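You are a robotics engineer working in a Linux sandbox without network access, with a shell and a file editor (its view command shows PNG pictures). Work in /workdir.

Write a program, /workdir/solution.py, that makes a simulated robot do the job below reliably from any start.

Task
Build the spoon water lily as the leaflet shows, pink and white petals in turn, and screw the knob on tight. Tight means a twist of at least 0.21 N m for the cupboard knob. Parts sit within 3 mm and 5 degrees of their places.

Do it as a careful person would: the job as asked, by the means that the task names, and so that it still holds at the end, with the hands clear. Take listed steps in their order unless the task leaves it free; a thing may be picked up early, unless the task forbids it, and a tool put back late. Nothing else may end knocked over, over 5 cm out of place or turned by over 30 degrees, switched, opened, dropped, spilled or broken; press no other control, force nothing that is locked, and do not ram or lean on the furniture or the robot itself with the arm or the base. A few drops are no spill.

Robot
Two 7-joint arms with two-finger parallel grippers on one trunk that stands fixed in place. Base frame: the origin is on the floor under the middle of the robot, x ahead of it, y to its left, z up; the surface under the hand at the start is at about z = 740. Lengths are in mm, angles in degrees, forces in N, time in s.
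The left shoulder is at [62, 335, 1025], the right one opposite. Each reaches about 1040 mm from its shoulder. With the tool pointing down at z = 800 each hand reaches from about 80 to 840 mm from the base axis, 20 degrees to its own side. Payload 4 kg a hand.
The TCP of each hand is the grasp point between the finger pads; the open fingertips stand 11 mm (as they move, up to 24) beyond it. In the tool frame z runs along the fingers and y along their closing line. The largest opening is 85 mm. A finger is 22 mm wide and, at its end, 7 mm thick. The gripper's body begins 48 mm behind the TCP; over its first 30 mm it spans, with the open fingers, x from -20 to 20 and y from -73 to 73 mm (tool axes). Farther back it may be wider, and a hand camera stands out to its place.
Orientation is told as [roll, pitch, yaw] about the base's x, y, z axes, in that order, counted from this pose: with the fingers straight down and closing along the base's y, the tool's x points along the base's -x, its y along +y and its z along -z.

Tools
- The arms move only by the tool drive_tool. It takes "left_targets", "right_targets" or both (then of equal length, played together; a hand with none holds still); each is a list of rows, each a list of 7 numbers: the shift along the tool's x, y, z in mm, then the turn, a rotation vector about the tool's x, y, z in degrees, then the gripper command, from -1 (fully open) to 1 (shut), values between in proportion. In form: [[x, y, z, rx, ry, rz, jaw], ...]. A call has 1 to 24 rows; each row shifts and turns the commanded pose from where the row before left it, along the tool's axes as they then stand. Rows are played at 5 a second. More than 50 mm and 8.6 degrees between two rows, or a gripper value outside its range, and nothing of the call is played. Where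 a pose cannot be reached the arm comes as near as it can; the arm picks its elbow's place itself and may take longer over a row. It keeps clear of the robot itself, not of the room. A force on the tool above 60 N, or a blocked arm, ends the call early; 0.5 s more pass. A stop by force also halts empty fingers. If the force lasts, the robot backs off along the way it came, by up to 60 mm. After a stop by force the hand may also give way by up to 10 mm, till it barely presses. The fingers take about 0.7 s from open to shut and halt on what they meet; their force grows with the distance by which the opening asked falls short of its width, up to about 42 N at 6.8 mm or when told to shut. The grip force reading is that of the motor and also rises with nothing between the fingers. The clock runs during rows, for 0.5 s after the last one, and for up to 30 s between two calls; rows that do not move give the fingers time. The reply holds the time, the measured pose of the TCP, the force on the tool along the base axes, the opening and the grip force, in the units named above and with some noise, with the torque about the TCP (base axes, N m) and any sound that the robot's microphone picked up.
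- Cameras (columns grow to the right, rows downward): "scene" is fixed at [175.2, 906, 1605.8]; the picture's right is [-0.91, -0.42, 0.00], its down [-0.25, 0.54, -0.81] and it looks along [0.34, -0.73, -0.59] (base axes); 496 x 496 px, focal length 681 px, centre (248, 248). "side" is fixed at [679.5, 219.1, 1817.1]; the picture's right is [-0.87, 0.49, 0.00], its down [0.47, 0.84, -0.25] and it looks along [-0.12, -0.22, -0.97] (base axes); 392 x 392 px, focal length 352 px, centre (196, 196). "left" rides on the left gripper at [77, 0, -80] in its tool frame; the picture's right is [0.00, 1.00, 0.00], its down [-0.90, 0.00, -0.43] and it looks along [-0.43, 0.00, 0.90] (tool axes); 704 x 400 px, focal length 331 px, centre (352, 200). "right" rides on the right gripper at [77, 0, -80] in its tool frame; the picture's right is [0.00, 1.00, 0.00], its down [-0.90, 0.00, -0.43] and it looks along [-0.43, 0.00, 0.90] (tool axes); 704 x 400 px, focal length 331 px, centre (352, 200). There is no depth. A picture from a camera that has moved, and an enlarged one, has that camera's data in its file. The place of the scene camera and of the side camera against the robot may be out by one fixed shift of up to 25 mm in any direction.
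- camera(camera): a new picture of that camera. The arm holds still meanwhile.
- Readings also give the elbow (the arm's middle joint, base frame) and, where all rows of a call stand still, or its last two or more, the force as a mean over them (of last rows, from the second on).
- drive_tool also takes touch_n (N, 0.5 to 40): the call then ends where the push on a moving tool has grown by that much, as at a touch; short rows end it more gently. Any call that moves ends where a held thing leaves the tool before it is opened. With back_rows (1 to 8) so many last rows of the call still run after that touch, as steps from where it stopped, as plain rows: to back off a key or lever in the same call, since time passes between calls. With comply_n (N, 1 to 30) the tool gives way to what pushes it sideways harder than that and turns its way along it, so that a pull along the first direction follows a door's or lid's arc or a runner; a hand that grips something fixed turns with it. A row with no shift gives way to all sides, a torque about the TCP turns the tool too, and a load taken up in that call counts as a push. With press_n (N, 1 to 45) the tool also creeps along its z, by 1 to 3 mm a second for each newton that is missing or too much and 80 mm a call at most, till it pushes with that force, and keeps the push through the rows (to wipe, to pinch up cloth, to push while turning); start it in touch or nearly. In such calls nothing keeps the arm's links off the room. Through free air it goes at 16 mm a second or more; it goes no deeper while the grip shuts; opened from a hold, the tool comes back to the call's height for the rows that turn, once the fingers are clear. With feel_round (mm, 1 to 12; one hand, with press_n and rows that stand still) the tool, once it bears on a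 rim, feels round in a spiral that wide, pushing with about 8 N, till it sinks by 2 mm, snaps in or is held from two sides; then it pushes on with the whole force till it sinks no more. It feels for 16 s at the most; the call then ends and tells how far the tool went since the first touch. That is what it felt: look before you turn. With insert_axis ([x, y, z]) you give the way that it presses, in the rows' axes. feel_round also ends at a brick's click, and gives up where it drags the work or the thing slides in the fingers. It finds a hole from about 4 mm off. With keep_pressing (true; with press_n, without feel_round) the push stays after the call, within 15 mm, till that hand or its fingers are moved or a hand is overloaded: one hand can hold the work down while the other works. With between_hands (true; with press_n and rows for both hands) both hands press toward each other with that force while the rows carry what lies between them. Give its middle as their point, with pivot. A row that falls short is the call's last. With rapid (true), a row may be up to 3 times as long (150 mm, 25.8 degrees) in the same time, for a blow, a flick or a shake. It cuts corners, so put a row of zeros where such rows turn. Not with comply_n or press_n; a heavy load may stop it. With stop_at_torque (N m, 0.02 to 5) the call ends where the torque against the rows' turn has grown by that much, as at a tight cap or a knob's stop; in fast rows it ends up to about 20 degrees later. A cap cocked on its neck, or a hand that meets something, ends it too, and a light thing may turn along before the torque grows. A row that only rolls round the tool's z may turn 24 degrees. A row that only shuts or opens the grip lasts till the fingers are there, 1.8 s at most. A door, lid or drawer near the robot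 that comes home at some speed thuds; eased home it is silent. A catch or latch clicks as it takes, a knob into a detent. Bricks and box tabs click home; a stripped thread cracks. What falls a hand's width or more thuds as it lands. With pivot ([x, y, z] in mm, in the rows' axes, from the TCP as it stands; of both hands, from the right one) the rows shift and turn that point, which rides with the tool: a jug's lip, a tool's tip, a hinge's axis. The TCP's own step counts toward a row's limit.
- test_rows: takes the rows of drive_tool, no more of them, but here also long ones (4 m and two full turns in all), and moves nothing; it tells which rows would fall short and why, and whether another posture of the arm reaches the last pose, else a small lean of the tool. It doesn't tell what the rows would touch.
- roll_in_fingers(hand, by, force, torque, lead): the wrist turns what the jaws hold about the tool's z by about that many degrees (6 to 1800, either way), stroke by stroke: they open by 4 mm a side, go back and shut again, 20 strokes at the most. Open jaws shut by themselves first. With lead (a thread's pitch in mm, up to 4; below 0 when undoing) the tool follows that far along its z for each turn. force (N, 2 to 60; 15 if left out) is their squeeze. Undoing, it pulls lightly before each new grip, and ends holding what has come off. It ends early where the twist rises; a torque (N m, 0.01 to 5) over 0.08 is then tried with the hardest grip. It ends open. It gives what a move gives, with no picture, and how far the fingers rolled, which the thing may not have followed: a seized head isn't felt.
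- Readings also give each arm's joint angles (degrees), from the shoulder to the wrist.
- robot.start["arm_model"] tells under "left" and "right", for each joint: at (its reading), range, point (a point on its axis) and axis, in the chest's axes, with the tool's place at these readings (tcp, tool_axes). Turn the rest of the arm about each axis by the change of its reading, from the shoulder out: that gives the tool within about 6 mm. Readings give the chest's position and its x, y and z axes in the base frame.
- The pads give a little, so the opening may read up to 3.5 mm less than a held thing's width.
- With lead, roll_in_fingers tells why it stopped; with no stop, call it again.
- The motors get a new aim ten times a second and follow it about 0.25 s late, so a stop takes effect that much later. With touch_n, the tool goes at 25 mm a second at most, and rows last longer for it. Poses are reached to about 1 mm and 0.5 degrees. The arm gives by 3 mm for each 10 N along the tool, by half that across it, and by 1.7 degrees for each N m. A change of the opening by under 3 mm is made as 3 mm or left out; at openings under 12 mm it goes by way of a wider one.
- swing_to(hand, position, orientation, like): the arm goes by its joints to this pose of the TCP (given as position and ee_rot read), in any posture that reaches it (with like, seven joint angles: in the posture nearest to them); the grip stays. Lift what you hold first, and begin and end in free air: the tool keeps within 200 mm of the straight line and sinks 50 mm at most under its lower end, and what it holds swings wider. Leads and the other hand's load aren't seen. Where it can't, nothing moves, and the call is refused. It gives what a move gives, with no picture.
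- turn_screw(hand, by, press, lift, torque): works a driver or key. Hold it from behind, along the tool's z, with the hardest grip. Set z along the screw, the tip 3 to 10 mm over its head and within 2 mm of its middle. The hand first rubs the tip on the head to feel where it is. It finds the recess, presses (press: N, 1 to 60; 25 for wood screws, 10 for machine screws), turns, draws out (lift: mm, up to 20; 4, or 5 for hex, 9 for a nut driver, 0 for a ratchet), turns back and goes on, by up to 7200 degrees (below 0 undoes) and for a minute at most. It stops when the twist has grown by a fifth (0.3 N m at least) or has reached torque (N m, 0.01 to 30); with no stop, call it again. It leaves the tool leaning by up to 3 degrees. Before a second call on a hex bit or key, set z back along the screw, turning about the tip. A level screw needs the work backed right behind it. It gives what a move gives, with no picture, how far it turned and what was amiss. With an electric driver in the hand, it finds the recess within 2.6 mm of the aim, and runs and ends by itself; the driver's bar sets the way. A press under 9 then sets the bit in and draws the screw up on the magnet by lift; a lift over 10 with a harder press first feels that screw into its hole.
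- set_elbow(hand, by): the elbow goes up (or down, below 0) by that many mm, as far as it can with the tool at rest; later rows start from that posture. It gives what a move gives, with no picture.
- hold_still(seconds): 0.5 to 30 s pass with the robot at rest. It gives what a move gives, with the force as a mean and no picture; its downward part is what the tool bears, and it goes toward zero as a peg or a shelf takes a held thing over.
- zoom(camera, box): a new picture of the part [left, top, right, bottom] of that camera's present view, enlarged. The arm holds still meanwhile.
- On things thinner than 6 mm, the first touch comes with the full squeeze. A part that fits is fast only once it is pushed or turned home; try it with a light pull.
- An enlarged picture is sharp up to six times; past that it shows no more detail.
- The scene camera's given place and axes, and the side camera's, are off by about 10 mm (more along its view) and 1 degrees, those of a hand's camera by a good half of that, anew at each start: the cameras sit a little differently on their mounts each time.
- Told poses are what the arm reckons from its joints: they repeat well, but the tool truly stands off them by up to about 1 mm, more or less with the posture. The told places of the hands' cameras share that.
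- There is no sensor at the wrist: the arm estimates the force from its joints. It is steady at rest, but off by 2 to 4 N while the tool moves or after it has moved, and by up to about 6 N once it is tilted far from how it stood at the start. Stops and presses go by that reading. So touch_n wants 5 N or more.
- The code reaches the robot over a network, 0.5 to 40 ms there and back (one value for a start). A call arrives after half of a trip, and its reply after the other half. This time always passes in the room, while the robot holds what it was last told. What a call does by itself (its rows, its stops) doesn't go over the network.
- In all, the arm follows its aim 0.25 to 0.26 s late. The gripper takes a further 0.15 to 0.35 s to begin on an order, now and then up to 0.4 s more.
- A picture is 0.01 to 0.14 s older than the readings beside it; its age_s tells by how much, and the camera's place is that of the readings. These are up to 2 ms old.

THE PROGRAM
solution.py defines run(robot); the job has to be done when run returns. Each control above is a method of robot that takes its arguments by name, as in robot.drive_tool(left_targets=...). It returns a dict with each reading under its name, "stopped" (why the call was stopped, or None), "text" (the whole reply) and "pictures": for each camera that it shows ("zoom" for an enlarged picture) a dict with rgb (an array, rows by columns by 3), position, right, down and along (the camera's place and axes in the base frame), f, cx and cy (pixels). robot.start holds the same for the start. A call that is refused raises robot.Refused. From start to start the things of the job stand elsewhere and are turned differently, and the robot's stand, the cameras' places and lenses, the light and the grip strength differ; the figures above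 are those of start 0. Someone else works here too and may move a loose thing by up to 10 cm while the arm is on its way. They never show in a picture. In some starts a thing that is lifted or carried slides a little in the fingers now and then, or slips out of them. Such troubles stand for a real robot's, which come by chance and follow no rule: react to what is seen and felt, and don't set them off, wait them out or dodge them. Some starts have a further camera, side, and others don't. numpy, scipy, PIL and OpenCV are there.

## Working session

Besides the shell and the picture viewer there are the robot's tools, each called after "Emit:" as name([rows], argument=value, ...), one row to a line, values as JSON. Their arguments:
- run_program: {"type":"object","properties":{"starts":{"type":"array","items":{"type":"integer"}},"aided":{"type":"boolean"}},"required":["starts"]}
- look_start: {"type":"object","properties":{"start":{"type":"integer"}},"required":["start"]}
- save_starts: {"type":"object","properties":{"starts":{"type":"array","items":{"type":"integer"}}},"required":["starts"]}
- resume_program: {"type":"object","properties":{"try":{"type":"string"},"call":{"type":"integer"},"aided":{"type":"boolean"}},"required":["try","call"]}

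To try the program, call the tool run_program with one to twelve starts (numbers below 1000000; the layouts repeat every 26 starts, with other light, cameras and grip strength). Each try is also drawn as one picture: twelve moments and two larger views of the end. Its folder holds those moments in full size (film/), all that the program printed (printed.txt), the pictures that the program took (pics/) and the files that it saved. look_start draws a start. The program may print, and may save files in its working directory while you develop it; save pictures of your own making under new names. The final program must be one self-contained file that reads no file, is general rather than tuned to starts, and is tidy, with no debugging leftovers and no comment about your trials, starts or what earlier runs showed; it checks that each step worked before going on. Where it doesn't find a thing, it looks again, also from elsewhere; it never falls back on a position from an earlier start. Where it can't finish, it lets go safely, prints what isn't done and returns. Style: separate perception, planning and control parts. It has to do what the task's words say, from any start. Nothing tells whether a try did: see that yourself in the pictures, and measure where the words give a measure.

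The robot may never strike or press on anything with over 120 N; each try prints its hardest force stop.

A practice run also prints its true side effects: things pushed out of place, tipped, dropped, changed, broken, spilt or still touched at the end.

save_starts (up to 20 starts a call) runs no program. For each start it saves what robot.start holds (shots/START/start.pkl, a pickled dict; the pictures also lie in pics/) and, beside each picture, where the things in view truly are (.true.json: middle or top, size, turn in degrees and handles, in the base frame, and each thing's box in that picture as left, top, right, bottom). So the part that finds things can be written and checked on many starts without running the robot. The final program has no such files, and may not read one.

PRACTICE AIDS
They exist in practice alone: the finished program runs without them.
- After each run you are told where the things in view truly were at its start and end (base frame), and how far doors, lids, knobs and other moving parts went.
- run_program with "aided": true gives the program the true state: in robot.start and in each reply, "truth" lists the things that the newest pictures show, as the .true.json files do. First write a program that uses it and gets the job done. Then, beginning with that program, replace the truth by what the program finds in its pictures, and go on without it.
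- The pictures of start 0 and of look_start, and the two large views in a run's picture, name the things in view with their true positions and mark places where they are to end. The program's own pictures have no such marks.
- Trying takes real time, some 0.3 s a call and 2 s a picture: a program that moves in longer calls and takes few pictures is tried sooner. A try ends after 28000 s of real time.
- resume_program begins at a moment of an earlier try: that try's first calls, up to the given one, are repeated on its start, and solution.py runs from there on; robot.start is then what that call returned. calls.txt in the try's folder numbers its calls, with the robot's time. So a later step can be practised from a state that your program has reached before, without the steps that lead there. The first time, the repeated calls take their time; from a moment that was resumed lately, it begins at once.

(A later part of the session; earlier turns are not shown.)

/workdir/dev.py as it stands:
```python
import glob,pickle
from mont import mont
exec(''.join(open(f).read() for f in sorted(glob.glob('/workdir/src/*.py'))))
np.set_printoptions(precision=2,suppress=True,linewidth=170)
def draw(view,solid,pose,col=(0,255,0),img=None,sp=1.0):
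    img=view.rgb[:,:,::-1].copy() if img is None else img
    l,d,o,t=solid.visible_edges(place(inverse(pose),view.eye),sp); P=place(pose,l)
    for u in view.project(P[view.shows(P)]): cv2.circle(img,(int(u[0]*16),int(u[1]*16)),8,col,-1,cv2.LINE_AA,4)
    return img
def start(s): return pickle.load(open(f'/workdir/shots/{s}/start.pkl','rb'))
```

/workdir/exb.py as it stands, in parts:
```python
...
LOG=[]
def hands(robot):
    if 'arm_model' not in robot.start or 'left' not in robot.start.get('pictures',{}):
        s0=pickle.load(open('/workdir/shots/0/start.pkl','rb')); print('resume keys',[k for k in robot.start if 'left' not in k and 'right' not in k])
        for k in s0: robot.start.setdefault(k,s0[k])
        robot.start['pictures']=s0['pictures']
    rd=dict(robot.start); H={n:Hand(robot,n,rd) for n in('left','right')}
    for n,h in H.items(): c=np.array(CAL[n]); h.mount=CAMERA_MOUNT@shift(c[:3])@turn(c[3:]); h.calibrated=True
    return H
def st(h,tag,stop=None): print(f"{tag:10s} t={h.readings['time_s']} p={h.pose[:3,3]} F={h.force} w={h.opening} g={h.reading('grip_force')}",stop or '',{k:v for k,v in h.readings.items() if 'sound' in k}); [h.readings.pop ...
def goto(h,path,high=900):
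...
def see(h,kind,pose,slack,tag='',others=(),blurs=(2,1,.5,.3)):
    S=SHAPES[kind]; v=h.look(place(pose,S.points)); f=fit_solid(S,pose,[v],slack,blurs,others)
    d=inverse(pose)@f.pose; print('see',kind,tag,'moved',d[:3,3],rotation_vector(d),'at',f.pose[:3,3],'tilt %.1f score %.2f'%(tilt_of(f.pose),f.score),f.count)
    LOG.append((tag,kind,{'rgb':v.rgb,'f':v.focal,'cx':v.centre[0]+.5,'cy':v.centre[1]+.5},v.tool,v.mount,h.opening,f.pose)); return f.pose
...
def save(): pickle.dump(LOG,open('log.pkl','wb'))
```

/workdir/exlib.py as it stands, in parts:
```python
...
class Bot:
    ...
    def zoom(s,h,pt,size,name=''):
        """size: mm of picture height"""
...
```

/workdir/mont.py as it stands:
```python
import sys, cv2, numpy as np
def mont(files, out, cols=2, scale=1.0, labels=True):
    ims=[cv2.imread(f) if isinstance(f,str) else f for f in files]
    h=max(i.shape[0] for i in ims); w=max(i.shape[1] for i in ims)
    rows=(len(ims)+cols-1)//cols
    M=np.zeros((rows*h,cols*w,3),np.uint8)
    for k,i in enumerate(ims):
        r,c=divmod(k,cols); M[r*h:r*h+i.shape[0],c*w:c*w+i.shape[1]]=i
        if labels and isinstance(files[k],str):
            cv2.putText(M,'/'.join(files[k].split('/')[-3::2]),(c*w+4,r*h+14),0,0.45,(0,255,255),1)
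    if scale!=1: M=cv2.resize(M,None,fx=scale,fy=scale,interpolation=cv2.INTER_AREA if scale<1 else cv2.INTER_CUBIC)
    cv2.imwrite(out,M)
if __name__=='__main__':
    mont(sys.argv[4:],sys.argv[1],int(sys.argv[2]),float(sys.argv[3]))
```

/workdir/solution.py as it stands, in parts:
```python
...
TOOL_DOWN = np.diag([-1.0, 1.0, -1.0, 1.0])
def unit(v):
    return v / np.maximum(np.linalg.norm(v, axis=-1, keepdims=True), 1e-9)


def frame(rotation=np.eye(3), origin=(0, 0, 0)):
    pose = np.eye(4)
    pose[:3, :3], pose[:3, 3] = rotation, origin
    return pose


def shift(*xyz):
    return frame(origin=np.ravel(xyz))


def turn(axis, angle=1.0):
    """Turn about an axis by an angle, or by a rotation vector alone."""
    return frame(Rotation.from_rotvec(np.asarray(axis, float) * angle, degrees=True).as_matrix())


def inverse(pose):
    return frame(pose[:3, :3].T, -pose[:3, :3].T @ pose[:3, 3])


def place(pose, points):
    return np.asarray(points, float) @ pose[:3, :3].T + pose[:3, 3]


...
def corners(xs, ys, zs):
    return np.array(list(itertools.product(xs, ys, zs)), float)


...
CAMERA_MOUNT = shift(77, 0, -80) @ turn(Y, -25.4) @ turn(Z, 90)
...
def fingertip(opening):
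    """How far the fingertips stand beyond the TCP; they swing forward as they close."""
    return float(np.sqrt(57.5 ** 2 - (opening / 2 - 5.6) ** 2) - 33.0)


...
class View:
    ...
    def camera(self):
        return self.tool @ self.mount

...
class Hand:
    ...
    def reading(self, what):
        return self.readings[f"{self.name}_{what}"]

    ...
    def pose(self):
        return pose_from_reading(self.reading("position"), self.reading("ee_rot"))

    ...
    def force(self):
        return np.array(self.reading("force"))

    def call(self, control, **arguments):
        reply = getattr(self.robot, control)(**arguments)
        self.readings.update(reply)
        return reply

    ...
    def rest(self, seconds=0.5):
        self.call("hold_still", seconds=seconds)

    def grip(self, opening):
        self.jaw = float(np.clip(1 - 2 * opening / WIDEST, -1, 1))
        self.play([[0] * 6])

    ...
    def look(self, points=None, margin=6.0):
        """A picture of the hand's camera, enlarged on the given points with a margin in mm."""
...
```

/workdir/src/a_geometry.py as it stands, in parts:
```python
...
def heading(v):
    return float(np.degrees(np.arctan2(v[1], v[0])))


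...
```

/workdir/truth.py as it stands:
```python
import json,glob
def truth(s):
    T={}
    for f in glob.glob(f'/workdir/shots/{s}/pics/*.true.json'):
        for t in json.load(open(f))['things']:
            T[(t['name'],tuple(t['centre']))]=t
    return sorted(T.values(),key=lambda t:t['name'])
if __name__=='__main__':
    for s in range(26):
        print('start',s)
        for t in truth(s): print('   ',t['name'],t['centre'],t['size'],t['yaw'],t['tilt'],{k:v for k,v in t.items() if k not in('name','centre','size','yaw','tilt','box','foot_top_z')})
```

Emit:
resume_program(try="014_start0", call=182)

```text
start 0: the program ran to its end; ended at 304 s after 50 calls; force stops 0; side effects: sl knob is still touched; picture: runs/017_start0/film.png
truly, at the start (base frame, mm): lily stand middle [654.0, -133.0, 795.0], turned -77.0 degrees; tart tin middle [396.0, -260.0, 748.0], turned -119.0 degrees; large hub middle [503.0, -536.0, 756.0], turned 174.0 degrees; soup spoon middle [414.0, 233.0, 743.0], turned -74.0 degrees; soup spoon middle [589.0, 327.0, 743.0], turned -172.0 degrees; soup spoon middle [501.0, -61.0, 743.0], turned -147.0 degrees; soup spoon middle [524.0, 128.0, 743.0], turned -85.0 degrees; soup spoon middle [662.0, 211.0, 763.0], turned -110.0 degrees; soup spoon middle [759.0, 260.0, 743.0], turned 110.0 degrees; soup spoon middle [822.0, 147.0, 743.0], turned 163.0 degrees; soup spoon middle [736.0, 2.0, 743.0], turned 116.0 degrees; small hub middle [479.0, -406.0, 761.0], turned -51.0 degrees; teaspoon middle [729.0, -423.0, 760.0], turned -156.0 degrees; teaspoon middle [721.0, -294.0, 760.0], turned -86.0 degrees; teaspoon middle [868.0, -415.0, 742.0], turned 50.0 degrees; teaspoon middle [768.0, -370.0, 742.0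], turned 12.0 degrees
truly, at the end (base frame, mm): lily stand middle [654.0, -133.0, 795.0], turned -77.0 degrees; tart tin middle [655.0, -134.0, 770.0], turned -119.0 degrees; large hub middle [654.0, -132.0, 780.0], turned 60.0 degrees; soup spoon middle [414.0, 233.0, 743.0], turned -74.0 degrees; soup spoon middle [589.0, 327.0, 743.0], turned -172.0 degrees; soup spoon middle [594.0, -97.0, 787.0], turned 150.0 degrees; soup spoon middle [637.0, -65.0, 787.0], turned 105.0 degrees; soup spoon middle [662.0, 211.0, 763.0], turned -110.0 degrees; soup spoon middle [759.0, 260.0, 743.0], turned 110.0 degrees; soup spoon middle [822.0, 147.0, 743.0], turned 163.0 degrees; soup spoon middle [736.0, 2.0, 743.0], turned 116.0 degrees; small hub middle [654.0, -133.0, 818.0], turned 149.0 degrees; teaspoon middle [721.0, -294.0, 760.0], turned -86.0 degrees; teaspoon middle [868.0, -415.0, 742.0], turned 50.0 degrees; teaspoon middle [768.0, -370.0, 742.0], turned 12.0 degrees; teaspoon middle [612.0, -107.0, 817.0], turned 149.0 degrees
 disc pre moved [-0.5   0.29  0.69] [-0.01 -0.04  0.67] at [ 806.5  -508.71  740.69] tilt 0.0 score 0.81 149
down       t=260.9 p=[ 800.5 -512.2  767.3] F=[-2.2  1.6  0.1] w=64.0 g=0.0  {}
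grip       t=262.7 p=[ 801.  -512.   767.4] F=[-3.2  1.5  0.1] w=50.4 g=41.5  {}
lifted     t=264.1 p=[ 800.5 -512.9  807.2] F=[-2.   1.5  0.3] w=50.4 g=41.1  {}
see disc held moved [-0.57 -0.43  0.75] [-0.13 -0.16  0.13] at [ 806.04 -509.62  781.45] tilt 0.2 score 0.81 108
strain [0.12 0.   0.   0.   2.2   inf  inf  inf 0.   0.   0.   0.  ]
transit 12 3.7 s None dq [ 5.26  0.23  9.2  -0.43 -6.96  2.07  4.48] miss [2.39 0.5  0.8 ]
see disc held moved [-0.3  -0.27  0.18] [-0.07  0.24  0.23] at [ 653.46 -133.3   875.52] tilt 0.2 score 0.81 108
over       t=271.7 p=[ 650.9 -138.6  879.8] F=[-3.   0.8  0.3] w=50.4 g=40.8  {}
in         t=274.4 p=[ 651.1 -138.5  856.1] F=[-2.3  1.5  0.4] w=50.4 g=41.1 stopped in row 11 (right hand): the force on the tool changed by as much as was asked; the commanded pose now lies on the row's line, as far along as the tool got {}
disc z [-0.12  0.1  90.55]
see disc placed moved [0.23 0.23 0.87] [ 0.03 -0.31  0.65] at [ 654.39 -132.98  829.87] tilt 0.3 score 0.81 149
strain [0.   0.   0.   0.   0.   0.   0.   0.16]
transit 7 2.1 s None dq [ 14.32   0.79  23.2    0.81 -15.29   1.4   13.07] miss [-0.1 -0.2  0.5]
see knob pre moved [-0.57 -0.4   1.71] [ 0.02 -0.04  0.19] at [ 537.89 -196.96  741.71] tilt 0.0 score 0.73 85
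down       t=289.1 p=[ 537.8 -197.4  775.3] F=[-1.9  0.8  1. ] w=41.6 g=0.0  {}
grip       t=290.4 p=[ 537.7 -197.3  775.6] F=[-2.2  0.7  1.3] w=31.2 g=41.8  {}
lifted     t=291.7 p=[ 537.9 -197.   815.9] F=[-0.8  0.8 -1.7] w=31.2 g=41.5  {}
see knob held moved [-0.4  -0.36  0.69] [-0.06 -0.   -0.04] at [ 537.56 -197.55  782.87] tilt 0.2 score 0.73 68
strain [0.88 0.   0.   0.   0.   0.   0.   0.   0.   0.   0.   0.  ]
transit 5 1.7 s None dq [  8.07   0.57  20.1    0.52 -15.54   1.2    8.46] miss [-0.18 -0.19 -0.6 ]
see knob held moved [ 0.03  0.2  -0.31] [0.77 1.1  2.31] at [ 654.08 -133.24  874.76] tilt 1.4 score 0.64 73
over       t=302.3 p=[ 653.6 -132.6  888. ] F=[-3.  1.  0.] w=31.2 g=41.9  {}
in         t=303.7 p=[ 653.5 -133.8  883.4] F=[-2.7  1.   0.9] w=31.2 g=41.9 stopped in row 4 (right hand): the force on the tool changed by as much as was asked; the commanded pose now lies on the row's line, as far along as the tool got {}
knob z [ -0.52  -0.81 110.06]
time_s: 303.7
left_position: [351.0, 479.6, 1000.1]
left_ee_
```

```bash
cd /workdir && tail -1 runs/017_start0/calls.txt; cat > ex11.py <<'EOF'
def run(robot):
    H=hands(robot); R=H['right']; L=H['left']; R.jaw=1
    def show(r): print({k:v for k,v in r.items() if not k.startswith(('left','chest')) and k not in('text','pictures','right_elbow')}); print([l for l in r['text'].split('\n') if not l.startswith(('left','right','chest','time'))])
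    try:
        for i in range(3):
            r=R.call('roll_in_fingers',hand='right',by=1800 if i else 720,force=15,torque=0.3,lead=1.0); show(r)
            see(R,'knob',shift(654.3,-133.3,R.pose[2,3]-33.5),[1,1,3,2,2,20],'k')
            if 'twist' in r['text'] or 'torque' in r['text'].replace('ft_torque',''): break
    finally: save()
EOF
cat src/*.py exb.py ex5lib.py ex11.py > solution.py
```

```text
232 303.7 s drive_tool
```

Emit:
resume_program(try="017_start0", call=232)

```text
start 0: the program ran to its end; ended at 497 s after 6 calls; force stops 0; side effects: none; picture: runs/018_start0/film.png
truly, at the start (base frame, mm): lily stand middle [654.0, -133.0, 795.0], turned -77.0 degrees; tart tin middle [396.0, -260.0, 748.0], turned -119.0 degrees; large hub middle [503.0, -536.0, 756.0], turned 174.0 degrees; soup spoon middle [414.0, 233.0, 743.0], turned -74.0 degrees; soup spoon middle [589.0, 327.0, 743.0], turned -172.0 degrees; soup spoon middle [501.0, -61.0, 743.0], turned -147.0 degrees; soup spoon middle [524.0, 128.0, 743.0], turned -85.0 degrees; soup spoon middle [662.0, 211.0, 763.0], turned -110.0 degrees; soup spoon middle [759.0, 260.0, 743.0], turned 110.0 degrees; soup spoon middle [822.0, 147.0, 743.0], turned 163.0 degrees; soup spoon middle [736.0, 2.0, 743.0], turned 116.0 degrees; small hub middle [479.0, -406.0, 761.0], turned -51.0 degrees; teaspoon middle [729.0, -423.0, 760.0], turned -156.0 degrees; teaspoon middle [721.0, -294.0, 760.0], turned -86.0 degrees; teaspoon middle [868.0, -415.0, 742.0], turned 50.0 degrees; teaspoon middle [768.0, -370.0, 742.0], turned 12.0 degrees
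truly, at the end (base frame, mm): lily stand middle [654.0, -133.0, 795.0], turned -77.0 degrees; tart tin middle [655.0, -133.0, 770.0], turned -119.0 degrees; large hub middle [654.0, -132.0, 780.0], turned 59.0 degrees; soup spoon middle [414.0, 233.0, 743.0], turned -74.0 degrees; soup spoon middle [589.0, 327.0, 743.0], turned -172.0 degrees; soup spoon middle [595.0, -96.0, 787.0], turned 149.0 degrees; soup spoon middle [637.0, -65.0, 787.0], turned 104.0 degrees; soup spoon middle [662.0, 211.0, 763.0], turned -110.0 degrees; soup spoon middle [759.0, 260.0, 743.0], turned 110.0 degrees; soup spoon middle [822.0, 147.0, 743.0], turned 163.0 degrees; soup spoon middle [736.0, 2.0, 743.0], turned 116.0 degrees; small hub middle [654.0, -133.0, 818.0], turned 149.0 degrees; teaspoon middle [868.0, -415.0, 742.0], turned 50.0 degrees; teaspoon middle [768.0, -370.0, 742.0], turned 12.0 degrees; teaspoon middle [612.0, -107.0, 817.0], turned 149.0 degrees; teaspoon middle [539.0, -292.0, 742.0], turned 13.0 degrees
resume keys ['stopped', 'text', 'time_s', 'chest position', 'chest axes', 'pictures', 'arm_model']
{'stopped': None, 'time_s': 363.5, 'right_position': [653.9, -132.8, 882.1], 'right_ee_rot': [-1.4, -0.2, 50.3], 'right_force': [-1.9, 2.2, -0.5], 'right_mean force': [-1.88, 1.79, 0.01], 'right_ft_torque': [-0.35, -0.19, 0.03], 'right_width': 45.6, 'right_grip_force': 0.1, 'right_joint angles': [30.3, 51.6, 26.9, 59.4, -20.8, 72.2, -136.2], 'fingers rolled': 720.0, 'strokes': 5}
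['fingers rolled: 720.0', 'strokes: 5']
see knob k moved [-0.53 -0.74 -1.17] [-0.25 -0.41 -3.46] at [ 653.77 -134.04  847.43] tilt 0.5 score 0.48 106
{'stopped': None, 'time_s': 426.6, 'right_position': [653.8, -133.0, 881.1], 'right_ee_rot': [-1.2, -0.9, 19.6], 'right_force': [-2.1, 1.6, 0.0], 'right_mean force': [-2.04, 1.48, -0.32], 'right_ft_torque': [-0.17, -0.25, -0.04], 'right_width': 46.0, 'right_grip_force': 0.1, 'right_joint angles': [33.6, 52.9, 35.0, 59.8, -27.4, 73.6, -163.3], 'fingers rolled': 750.0, 'strokes': 5}
['fingers rolled: 750.0', 'strokes: 5']
see knob k moved [-0.75 -0.36 -1.65] [-0.78  0.64 -1.04] at [ 653.55 -133.66  845.95] tilt 1.0 score 0.63 96
{'stopped': 'the twist at the wrist rose to the torque asked for', 'time_s': 496.7, 'right_position': [654.3, -132.3, 880.1], 'right_ee_rot': [-1.1, 0.7, 80.6], 'right_force': [-0.8, 1.3, -0.2], 'right_mean force': [-0.7, 1.45, -0.11], 'right_ft_torque': [-0.08, -0.02, 0.04], 'right_width': 46.8, 'right_grip_force': 0.1, 'right_joint angles': [28.2, 51.4, 22.0, 58.9, -16.8, 71.8, -108.3], 'fingers rolled': 681.0, 'strokes': 6}
['fingers rolled: 681.0', 'strokes: 6', 'stopped: the twist at the wrist rose to the torque asked for']
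see knob k moved [-0.17 -0.72 -2.24] [0.83 0.37 1.08] at [ 654.13 -134.02  844.36] tilt 0.9 score 0.55 103
```

```bash
cd /workdir && tail -2 runs/018_start0/calls.txt; cat > ex12.py <<'EOF'
def run(robot):
    H=hands(robot); R=H['right']; L=H['left']; R.jaw=-0.1
    def tq(): R.rest(0.6); return R.reading('ft_torque')[2],R.reading('ee_rot')[2],R.reading('mean force')[2]
    print('open',tq(),tq(),[k for k in R.readings if 'right' in k]); R.grip(0); print('grip',tq(),R.opening)
    for i in range(22):
        r=R.call('drive_tool',right_targets=[[0,0,0,0,0,1.5,1]]*2); print(i,tq(),R.opening,[l for l in r['text'].split('\n') if not l.startswith(('left','right','chest','time'))])
    R.grip(46); print('open',tq())
EOF
cat src/*.py exb.py ex5lib.py ex12.py > solution.py
```

```text
237 496.7 s roll_in_fingers
238 496.7 s zoom
```

Emit:
resume_program(try="018_start0", call=237)

```text
start 0: the program ran to its end; ended at 550 s after 50 calls; force stops 0; side effects: none; picture: runs/019_start0/film.png
truly, at the start (base frame, mm): lily stand middle [654.0, -133.0, 795.0], turned -77.0 degrees; tart tin middle [396.0, -260.0, 748.0], turned -119.0 degrees; large hub middle [503.0, -536.0, 756.0], turned 174.0 degrees; soup spoon middle [414.0, 233.0, 743.0], turned -74.0 degrees; soup spoon middle [589.0, 327.0, 743.0], turned -172.0 degrees; soup spoon middle [501.0, -61.0, 743.0], turned -147.0 degrees; soup spoon middle [524.0, 128.0, 743.0], turned -85.0 degrees; soup spoon middle [662.0, 211.0, 763.0], turned -110.0 degrees; soup spoon middle [759.0, 260.0, 743.0], turned 110.0 degrees; soup spoon middle [822.0, 147.0, 743.0], turned 163.0 degrees; soup spoon middle [736.0, 2.0, 743.0], turned 116.0 degrees; small hub middle [479.0, -406.0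, 761.0], turned -51.0 degrees; teaspoon middle [729.0, -423.0, 760.0], turned -156.0 degrees; teaspoon middle [721.0, -294.0, 760.0], turned -86.0 degrees; teaspoon middle [868.0, -415.0, 742.0], turned 50.0 degrees; teaspoon middle [768.0, -370.0, 742.0], turned 12.0 degrees
truly, at the end (base frame, mm): lily stand middle [654.0, -132.0, 795.0], turned -112.0 degrees; tart tin middle [654.0, -133.0, 770.0], turned -154.0 degrees; large hub middle [654.0, -132.0, 780.0], turned 24.0 degrees; soup spoon middle [414.0, 233.0, 743.0], turned -74.0 degrees; soup spoon middle [589.0, 327.0, 743.0], turned -172.0 degrees; soup spoon middle [626.0, -68.0, 787.0], turned 114.0 degrees; soup spoon middle [679.0, -67.0, 787.0], turned 69.0 degrees; soup spoon middle [662.0, 211.0, 763.0], turned -110.0 degrees; soup spoon middle [759.0, 260.0, 743.0], turned 110.0 degrees; soup spoon middle [822.0, 147.0, 743.0], turned 163.0 degrees; soup spoon middle [736.0, 2.0, 743.0], turned 116.0 degrees; small hub middle [654.0, -132.0, 818.0], turned 114.0 degrees; teaspoon middle [729.0, -423.0, 760.0], turned -156.0 degrees; teaspoon middle [721.0, -294.0, 760.0], turned -86.0 degrees; teaspoon middle [868.0, -415.0, 742.0], turned 50.0 degrees; teaspoon middle [768.0, -370.0, 742.0], turned 12.0 degrees
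resume keys ['stopped', 'text', 'time_s', 'chest position', 'chest axes', 'fingers rolled', 'strokes', 'pictures', 'arm_model']
open (0.03, 80.6, -0.15) (0.02, 80.6, -0.15) ['right_position', 'right_ee_rot', 'right_force', 'right_mean force', 'right_ft_torque', 'right_width', 'right_grip_force', 'right_joint angles', 'right_elbow']
grip (0.06, 80.7, 0.13) 31.2
0 (0.27, 77.9, -0.87) 31.2 []
1 (0.29, 74.9, -0.41) 31.2 []
2 (0.35, 72.2, -0.14) 30.8 []
3 (0.22, 69.1, -0.01) 30.8 []
4 (0.28, 66.2, -0.92) 30.8 []
5 (0.39, 63.3, 0.23) 30.8 []
6 (0.43, 60.3, -0.13) 30.8 []
7 (0.36, 57.4, 0.73) 30.8 []
8 (0.26, 54.1, 0.2) 30.8 []
9 (0.29, 51.0, 0.53) 30.8 []
10 (0.23, 47.9, 0.74) 30.8 []
11 (0.22, 45.2, 1.29) 31.2 []
12 (0.19, 41.9, -0.15) 31.2 []
13 (0.36, 39.3, -0.61) 31.2 []
14 (-0.11, 35.8, -0.49) 31.2 []
15 (0.12, 32.7, 0.48) 31.2 []
16 (-0.06, 29.4, 0.32) 31.2 []
17 (0.25, 26.8, -0.41) 31.2 []
18 (0.27, 23.7, -0.23) 31.2 []
19 (0.15, 20.7, -1.92) 31.2 []
20 (0.11, 17.5, -4.7) 31.2 []
21 (0.09, 14.5, -4.45) 31.2 []
open (0.04, 14.4, -0.95)
```

```bash
cd /workdir && cat > ex12.py <<'EOF'
def run(robot):
    H=hands(robot); R=H['right']; L=H['left']; R.jaw=-0.1
    R.grip(0)
    for i in range(30):
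        r=R.call('drive_tool',right_targets=[[0,0,0,0,0,2,1]]*2+[[0,0,0,0,0,0,1]]*(3 if i else 8),press_n=20,keep_pressing=True); print(i,R.reading('ft_torque'),R.reading('ee_rot')[2],R.force[2],R.pose[2,3],R.opening,[l for l in r['text'].split('\n') if not l.startswith(('left','right','chest','time'))])
        if R.reading('ft_torque')[2]>1.3: break
    R.grip(46); R.rest(); print('open',R.reading('ft_torque'))
EOF
cat src/*.py exb.py ex5lib.py ex12.py > solution.py
```

```text
(no output)
```

Emit:
resume_program(try="018_start0", call=237)

```text
start 0: the program ran to its end; ended at 542 s after 33 calls; force stops 0; side effects: sl lid is still touched; picture: runs/020_start0/film.png
truly, at the start (base frame, mm): lily stand middle [654.0, -133.0, 795.0], turned -77.0 degrees; tart tin middle [396.0, -260.0, 748.0], turned -119.0 degrees; large hub middle [503.0, -536.0, 756.0], turned 174.0 degrees; soup spoon middle [414.0, 233.0, 743.0], turned -74.0 degrees; soup spoon middle [589.0, 327.0, 743.0], turned -172.0 degrees; soup spoon middle [501.0, -61.0, 743.0], turned -147.0 degrees; soup spoon middle [524.0, 128.0, 743.0], turned -85.0 degrees; soup spoon middle [662.0, 211.0, 763.0], turned -110.0 degrees; soup spoon middle [759.0, 260.0, 743.0], turned 110.0 degrees; soup spoon middle [822.0, 147.0, 743.0], turned 163.0 degrees; soup spoon middle [736.0, 2.0, 743.0], turned 116.0 degrees; small hub middle [479.0, -406.0, 761.0], turned -51.0 degrees; teaspoon middle [729.0, -423.0, 760.0], turned -156.0 degrees; teaspoon middle [721.0, -294.0, 760.0], turned -86.0 degrees; teaspoon middle [868.0, -415.0, 742.0], turned 50.0 degrees; teaspoon middle [768.0, -370.0, 742.0], turned 12.0 degrees
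truly, at the end (base frame, mm): lily stand middle [654.0, -133.0, 795.0], turned -78.0 degrees; tart tin middle [655.0, -133.0, 770.0], turned -120.0 degrees; large hub middle [654.0, -132.0, 780.0], turned 59.0 degrees; soup spoon middle [414.0, 233.0, 743.0], turned -74.0 degrees; soup spoon middle [589.0, 327.0, 743.0], turned -172.0 degrees; soup spoon middle [595.0, -95.0, 787.0], turned 149.0 degrees; soup spoon middle [638.0, -64.0, 787.0], turned 104.0 degrees; soup spoon middle [662.0, 211.0, 763.0], turned -110.0 degrees; soup spoon middle [759.0, 260.0, 743.0], turned 110.0 degrees; soup spoon middle [822.0, 147.0, 743.0], turned 163.0 degrees; soup spoon middle [736.0, 2.0, 743.0], turned 116.0 degrees; small hub middle [654.0, -132.0, 818.0], turned 148.0 degrees; teaspoon middle [729.0, -423.0, 760.0], turned -156.0 degrees; teaspoon middle [721.0, -294.0, 760.0], turned -86.0 degrees; teaspoon middle [868.0, -415.0, 742.0], turned 50.0 degrees; teaspoon middle [768.0, -370.0, 742.0], turned 12.0 degrees
resume keys ['stopped', 'text', 'time_s', 'chest position', 'chest axes', 'fingers rolled', 'strokes', 'pictures', 'arm_model']
0 [-0.08, 0.24, 0.24] 77.2 20.1 880.1 30.8 []
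1 [-0.09, 0.02, 0.38] 73.3 19.6 879.8 30.8 []
2 [-0.22, -0.04, 0.34] 69.4 19.7 879.6 30.8 []
3 [-0.09, 0.17, 0.39] 65.4 19.9 879.5 30.8 []
4 [-0.33, 0.16, 0.47] 61.5 19.9 879.3 31.2 []
5 [-0.03, -0.13, 0.4] 57.7 19.3 879.1 31.2 []
6 [-0.16, -0.05, 0.23] 53.6 20.1 878.4 31.2 []
7 [0.1, 0.09, 0.38] 49.5 20.1 877.9 31.2 []
8 [-0.27, -0.04, 0.27] 45.1 20.1 877.5 31.2 []
9 [-0.19, -0.21, 0.21] 41.2 19.2 876.9 31.2 []
10 [-0.25, -0.17, 0.34] 37.2 19.9 876.2 30.8 []
11 [-0.12, -0.17, 0.45] 33.6 20.2 875.8 30.8 []
12 [-0.07, -0.12, 0.31] 29.5 19.9 874.6 31.2 []
13 [-0.31, -0.03, 0.42] 25.4 19.8 874.5 31.2 []
14 [-0.22, -0.12, 0.36] 21.4 19.1 873.7 31.2 []
15 [-0.2, -0.28, 0.21] 17.0 19.6 873.0 30.8 []
16 [-0.12, 0.05, 0.23] 13.4 19.3 872.4 30.8 []
17 [-0.16, -0.05, 0.43] 9.5 18.8 871.7 30.8 []
18 [-0.27, -0.1, 0.43] 5.5 18.9 870.8 31.2 []
19 [-0.25, -0.18, 0.46] 1.5 19.4 870.5 31.2 []
20 [-0.2, -0.15, 0.23] -2.9 19.6 869.7 31.2 []
21 [-0.08, -0.2, 0.3] -6.9 18.7 869.0 30.8 []
22 [-0.2, -0.2, 0.51] -10.7 19.8 868.2 30.8 []
23 [-0.08, -0.22, 0.27] -11.7 21.9 868.0 30.4 []
24 [0.07, -0.32, 0.15] -11.8 21.7 868.0 30.4 []
25 [-0.1, -0.1, 0.28] -12.1 21.3 867.9 30.4 []
26 [-0.1, -0.09, 0.31] -12.1 21.4 867.9 30.4 []
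27 [-0.15, -0.1, 0.28] -12.2 21.2 867.9 30.4 []
28 [0.04, -0.23, 0.11] -12.3 21.0 867.9 30.4 []
29 [0.06, -0.26, 0.17] -12.3 20.3 867.9 30.4 []
open [-0.08, -0.15, 0.04]
```

```bash
cd /workdir
python3 - <<'EOF'
from dev import *
from truth import truth
for s in range(26):
    S=start(s); T=truth(s); st=[t for t in T if 'stand' in t['name']][0]
    print(s,S['left_position'],S['left_ee_rot'][2],S['right_position'],S['right_ee_rot'][2],'stand',st['centre'],'chest',S['chest position'],round(heading(S['chest axes'][0]),1),S['pictures']['left']['f'].__round__(0),list(S['pictures'])[3:])
mont([f'shots/{s}/pics/000_scene.png' for s in (2,4,9,11,22,24)],'v/a.png',3,1)
EOF
```

```text
0 [454.5, 68.4, 1069.4] 0.1 [510.8, -370.7, 1069.2] 0.1 stand [654.0, -133.0, 795.0] chest [0.1, 0.1, 1024.9] 0.0 331.0 ['side']
1 [437.2, 142.5, 1102.7] 0.1 [409.3, -209.7, 1127.6] 0.0 stand [668.0, -66.0, 795.0] chest [0.1, -0.0, 1024.9] 0.0 331.0 ['side']
2 [428.3, 168.1, 1104.8] 0.0 [416.2, -194.7, 1072.0] 0.0 stand [659.0, -71.0, 795.0] chest [0.1, -0.1, 1024.7] 0.0 331.0 ['side']
3 [407.4, 213.1, 1088.9] 0.1 [429.2, -165.8, 1133.4] 0.1 stand [387.0, 89.0, 795.0] chest [0.1, 0.0, 1024.7] 0.0 331.0 ['side']
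4 [423.3, 181.8, 1105.3] 0.0 [473.5, -267.0, 1086.8] 0.1 stand [579.0, -7.0, 795.0] chest [-0.0, 0.1, 1024.8] 0.0 331.0 ['side']
5 [480.0, 254.2, 1045.2] 0.0 [442.9, -126.7, 1094.1] -0.2 stand [675.0, 0.0, 795.0] chest [0.1, 0.1, 1024.7] 0.0 331.0 ['side']
6 [448.6, 307.2, 1050.0] 0.0 [438.7, -137.1, 1105.9] 0.1 stand [622.0, 75.0, 795.0] chest [-0.2, 0.0, 1024.8] 0.0 331.0 ['side']
7 [484.8, 245.6, 1066.3] 0.1 [449.0, -99.5, 1061.7] 0.0 stand [639.0, 61.0, 795.0] chest [0.0, 0.0, 1024.7] 0.0 331.0 ['side']
8 [446.7, 309.8, 1036.4] 0.1 [367.4, -78.4, 1137.5] 0.1 stand [612.0, 20.0, 795.0] chest [-0.0, -0.0, 1025.0] 0.0 331.0 ['side']
9 [480.9, 253.2, 1038.8] 0.1 [444.0, -119.4, 1118.3] 0.0 stand [490.0, -52.0, 795.0] chest [-0.0, -0.1, 1024.9] 0.0 331.0 ['side']
10 [428.4, 167.5, 1079.7] 0.0 [437.1, -143.4, 1087.5] 0.0 stand [443.0, 15.0, 795.0] chest [-0.2, -0.1, 1024.7] 0.0 331.0 ['side']
11 [422.0, 184.0, 1078.8] 0.0 [438.8, -138.3, 1135.9] 0.0 stand [746.0, 124.0, 795.0] chest [0.0, 0.1, 1024.9] 0.0 331.0 ['side']
12 [450.2, 94.3, 1091.4] 0.1 [488.4, -397.0, 1100.4] 0.0 stand [601.0, -194.0, 795.0] chest [0.0, -0.3, 1024.6] 0.0 331.0 ['side']
13 [524.5, 343.7, 1033.1] 0.0 [511.6, -183.3, 1033.6] 0.1 stand [643.0, 11.0, 795.0] chest [-0.0, -0.1, 1024.9] 0.0 331.0 ['side']
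14 [516.3, 168.9, 1030.4] 0.0 [392.4, -240.2, 1136.4] -0.1 stand [611.0, -191.0, 795.0] chest [0.2, 0.0, 1024.8] 0.0 331.0 ['side']
15 [514.0, 311.0, 1080.0] 0.1 [513.1, -177.7, 1029.0] 0.0 stand [390.0, 117.0, 795.0] chest [0.0, 0.0, 1024.7] 0.0 331.0 ['side']
16 [449.4, 97.1, 1072.8] 0.0 [440.7, -318.4, 1053.2] 0.0 stand [654.0, -153.0, 795.0] chest [-0.2, -0.0, 1024.8] 0.0 331.0 ['side']
17 [523.4, 345.7, 1046.1] 0.1 [440.0, -133.7, 1077.9] 0.0 stand [695.0, 75.0, 795.0] chest [0.0, -0.0, 1024.8] 0.0 331.0 ['side']
18 [385.0, 252.2, 1120.9] 0.0 [366.6, -84.5, 1137.1] 0.0 stand [553.0, 46.0, 795.0] chest [-0.1, -0.0, 1024.8] 0.0 331.0 ['side']
19 [506.6, 288.0, 1034.9] -0.2 [413.8, -200.9, 1108.9] 0.0 stand [625.0, 50.0, 795.0] chest [0.2, -0.0, 1024.8] 0.0 331.0 ['side']
20 [404.4, 219.3, 1127.9] 0.0 [511.7, -184.3, 1050.3] -0.1 stand [672.0, -33.0, 795.0] chest [-0.1, 0.0, 1024.9] 0.0 331.0 ['side']
21 [431.3, 159.1, 1121.5] 0.0 [488.1, -238.6, 1043.9] 0.0 stand [625.0, -50.0, 795.0] chest [0.2, 0.1, 1024.7] 0.0 331.0 ['side']
22 [481.9, 251.5, 1070.8] 0.0 [427.4, -169.7, 1076.2] 0.0 stand [620.0, 2.0, 795.0] chest [-0.0, 0.0, 1024.7] 0.0 331.0 ['side']
23 [463.1, 441.1, 1069.2] 0.0 [376.4, -5.9, 1051.9] 0.0 stand [389.0, 67.0, 795.0] chest [0.0, -0.2, 1025.0] 0.0 331.0 ['side']
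24 [410.3, 207.9, 1080.9] 0.1 [430.1, -164.3, 1058.0] -0.1 stand [649.0, 18.0, 795.0] chest [-0.1, -0.0, 1024.7] 0.0 331.0 ['side']
25 [433.0, 154.7, 1091.9] 0.0 [470.5, -270.7, 1028.3] 0.2 stand [593.0, -8.0, 795.0] chest [0.0, 0.2, 1024.7] 0.0 331.0 ['side']
```

View /workdir/v/a.png

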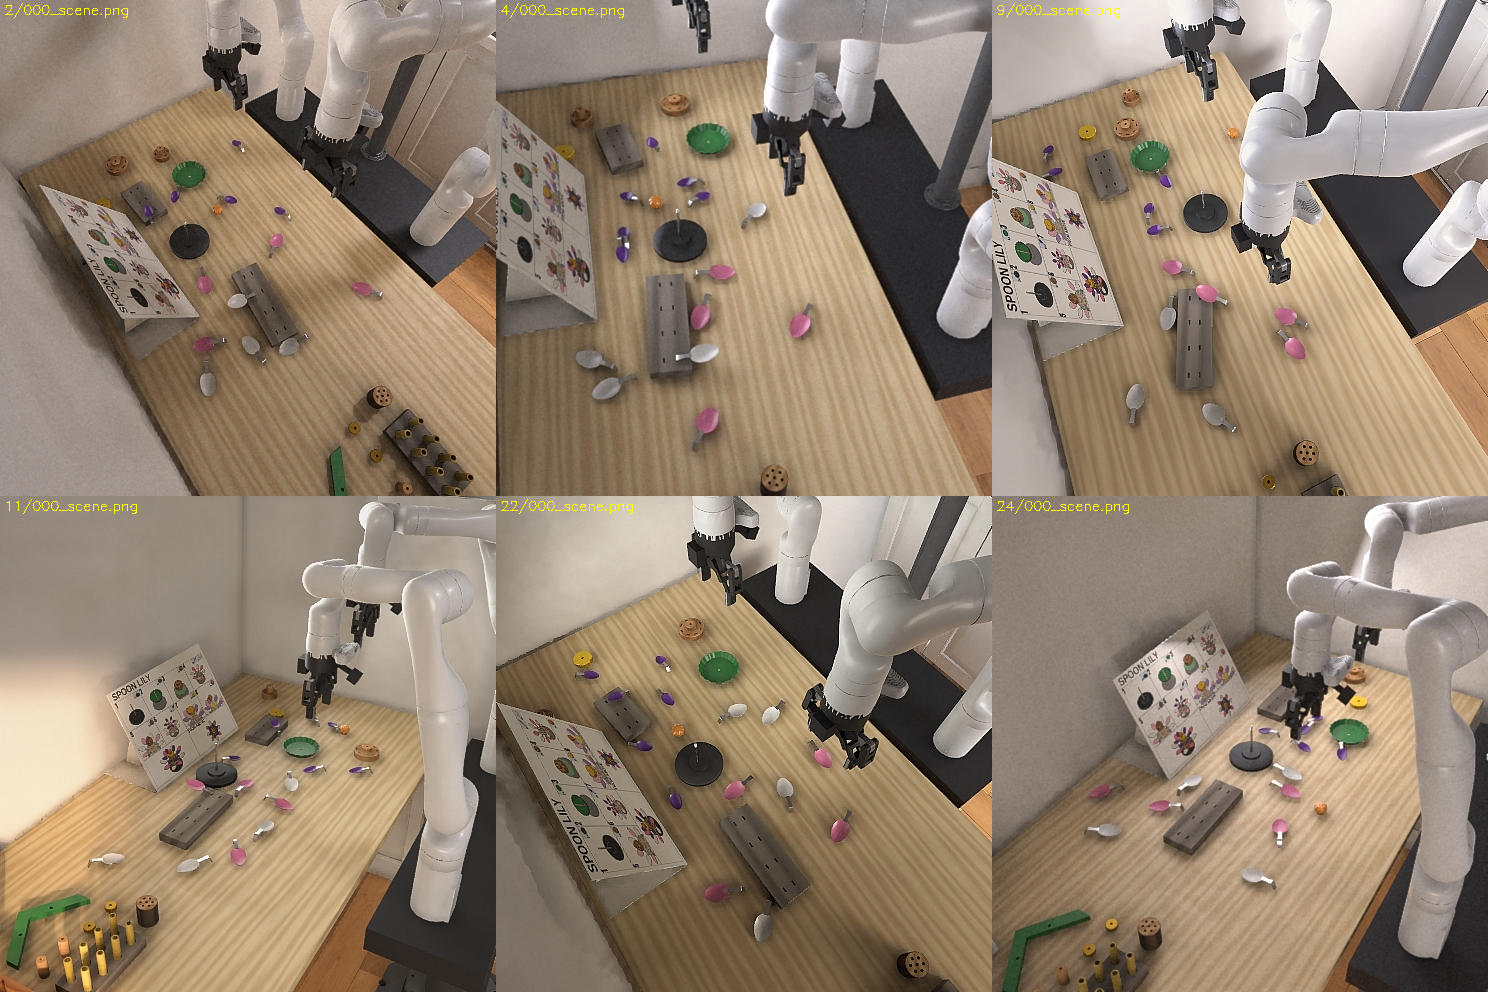

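```bash
cd /workdir && cat > ex13.py <<'EOF'
def camera_pose(eye,target,top):
    along=unit(np.array(target,float)-eye); right=unit(np.cross(-np.array(top,float),along))
    return frame(np.c_[right,np.cross(along,right),along],eye)
def pic(p): return {k:p[k] for k in('rgb','f','cx','cy')}
def station(robot,h,eye,target):
    side=1 if h.name=='left' else -1
    T=camera_pose(eye,target,side*Y)@inverse(CAMERA_MOUNT)
    goto(h,[T],0); robot_pic=robot.camera(camera=h.name)['pictures'][h.name]
    tiles=[pic(robot.zoom(camera=h.name,box=[704*i/3,400*j/3,704*(i+1)/3,400*(j+1)/3])['pictures']['zoom']) for j in range(3) for i in range(3)]
    LOG.append(('station',h.name,pic(robot_pic),h.pose,h.opening,tiles,h.posture))
def run(robot):
    H=hands(robot); R=H['right']; L=H['left']
    try:
        for h in(L,R):
            h.mount=CAMERA_MOUNT; h.grip(60); h.rest(); t=fingertip(60)
            v=h.look(place(h.pose,corners([-11,11],[-37,37],[t-38,t])),12); LOG.append(('fingers',h.name,{'rgb':v.rgb,'f':v.focal,'cx':v.centre[0]+.5,'cy':v.centre[1]+.5},h.pose,h.opening)); h.grip(85)
        station(robot,L,[520,480,1150],[600,530,740])
        for y,dy in((-400,-70),(-220,-20),(-30,0)): station(robot,R,[520,y,1150],[600,y+dy,740])
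        goto(R,[shift(330,-430,1020)@turn(Z,-90)@TOOL_DOWN],0)
        for y,dy in((290,20),(100,0)): station(robot,L,[520,y,1150],[600,y+dy,740])
    finally: save()
EOF
sed -i "s/t=h.readings\['time_s'\]; stop=h.play(rows); print('transit'.*/stop=h.play(rows)/" exb.py
cat src/*.py exb.py ex13.py > solution.py
```

```text
(no output)
```

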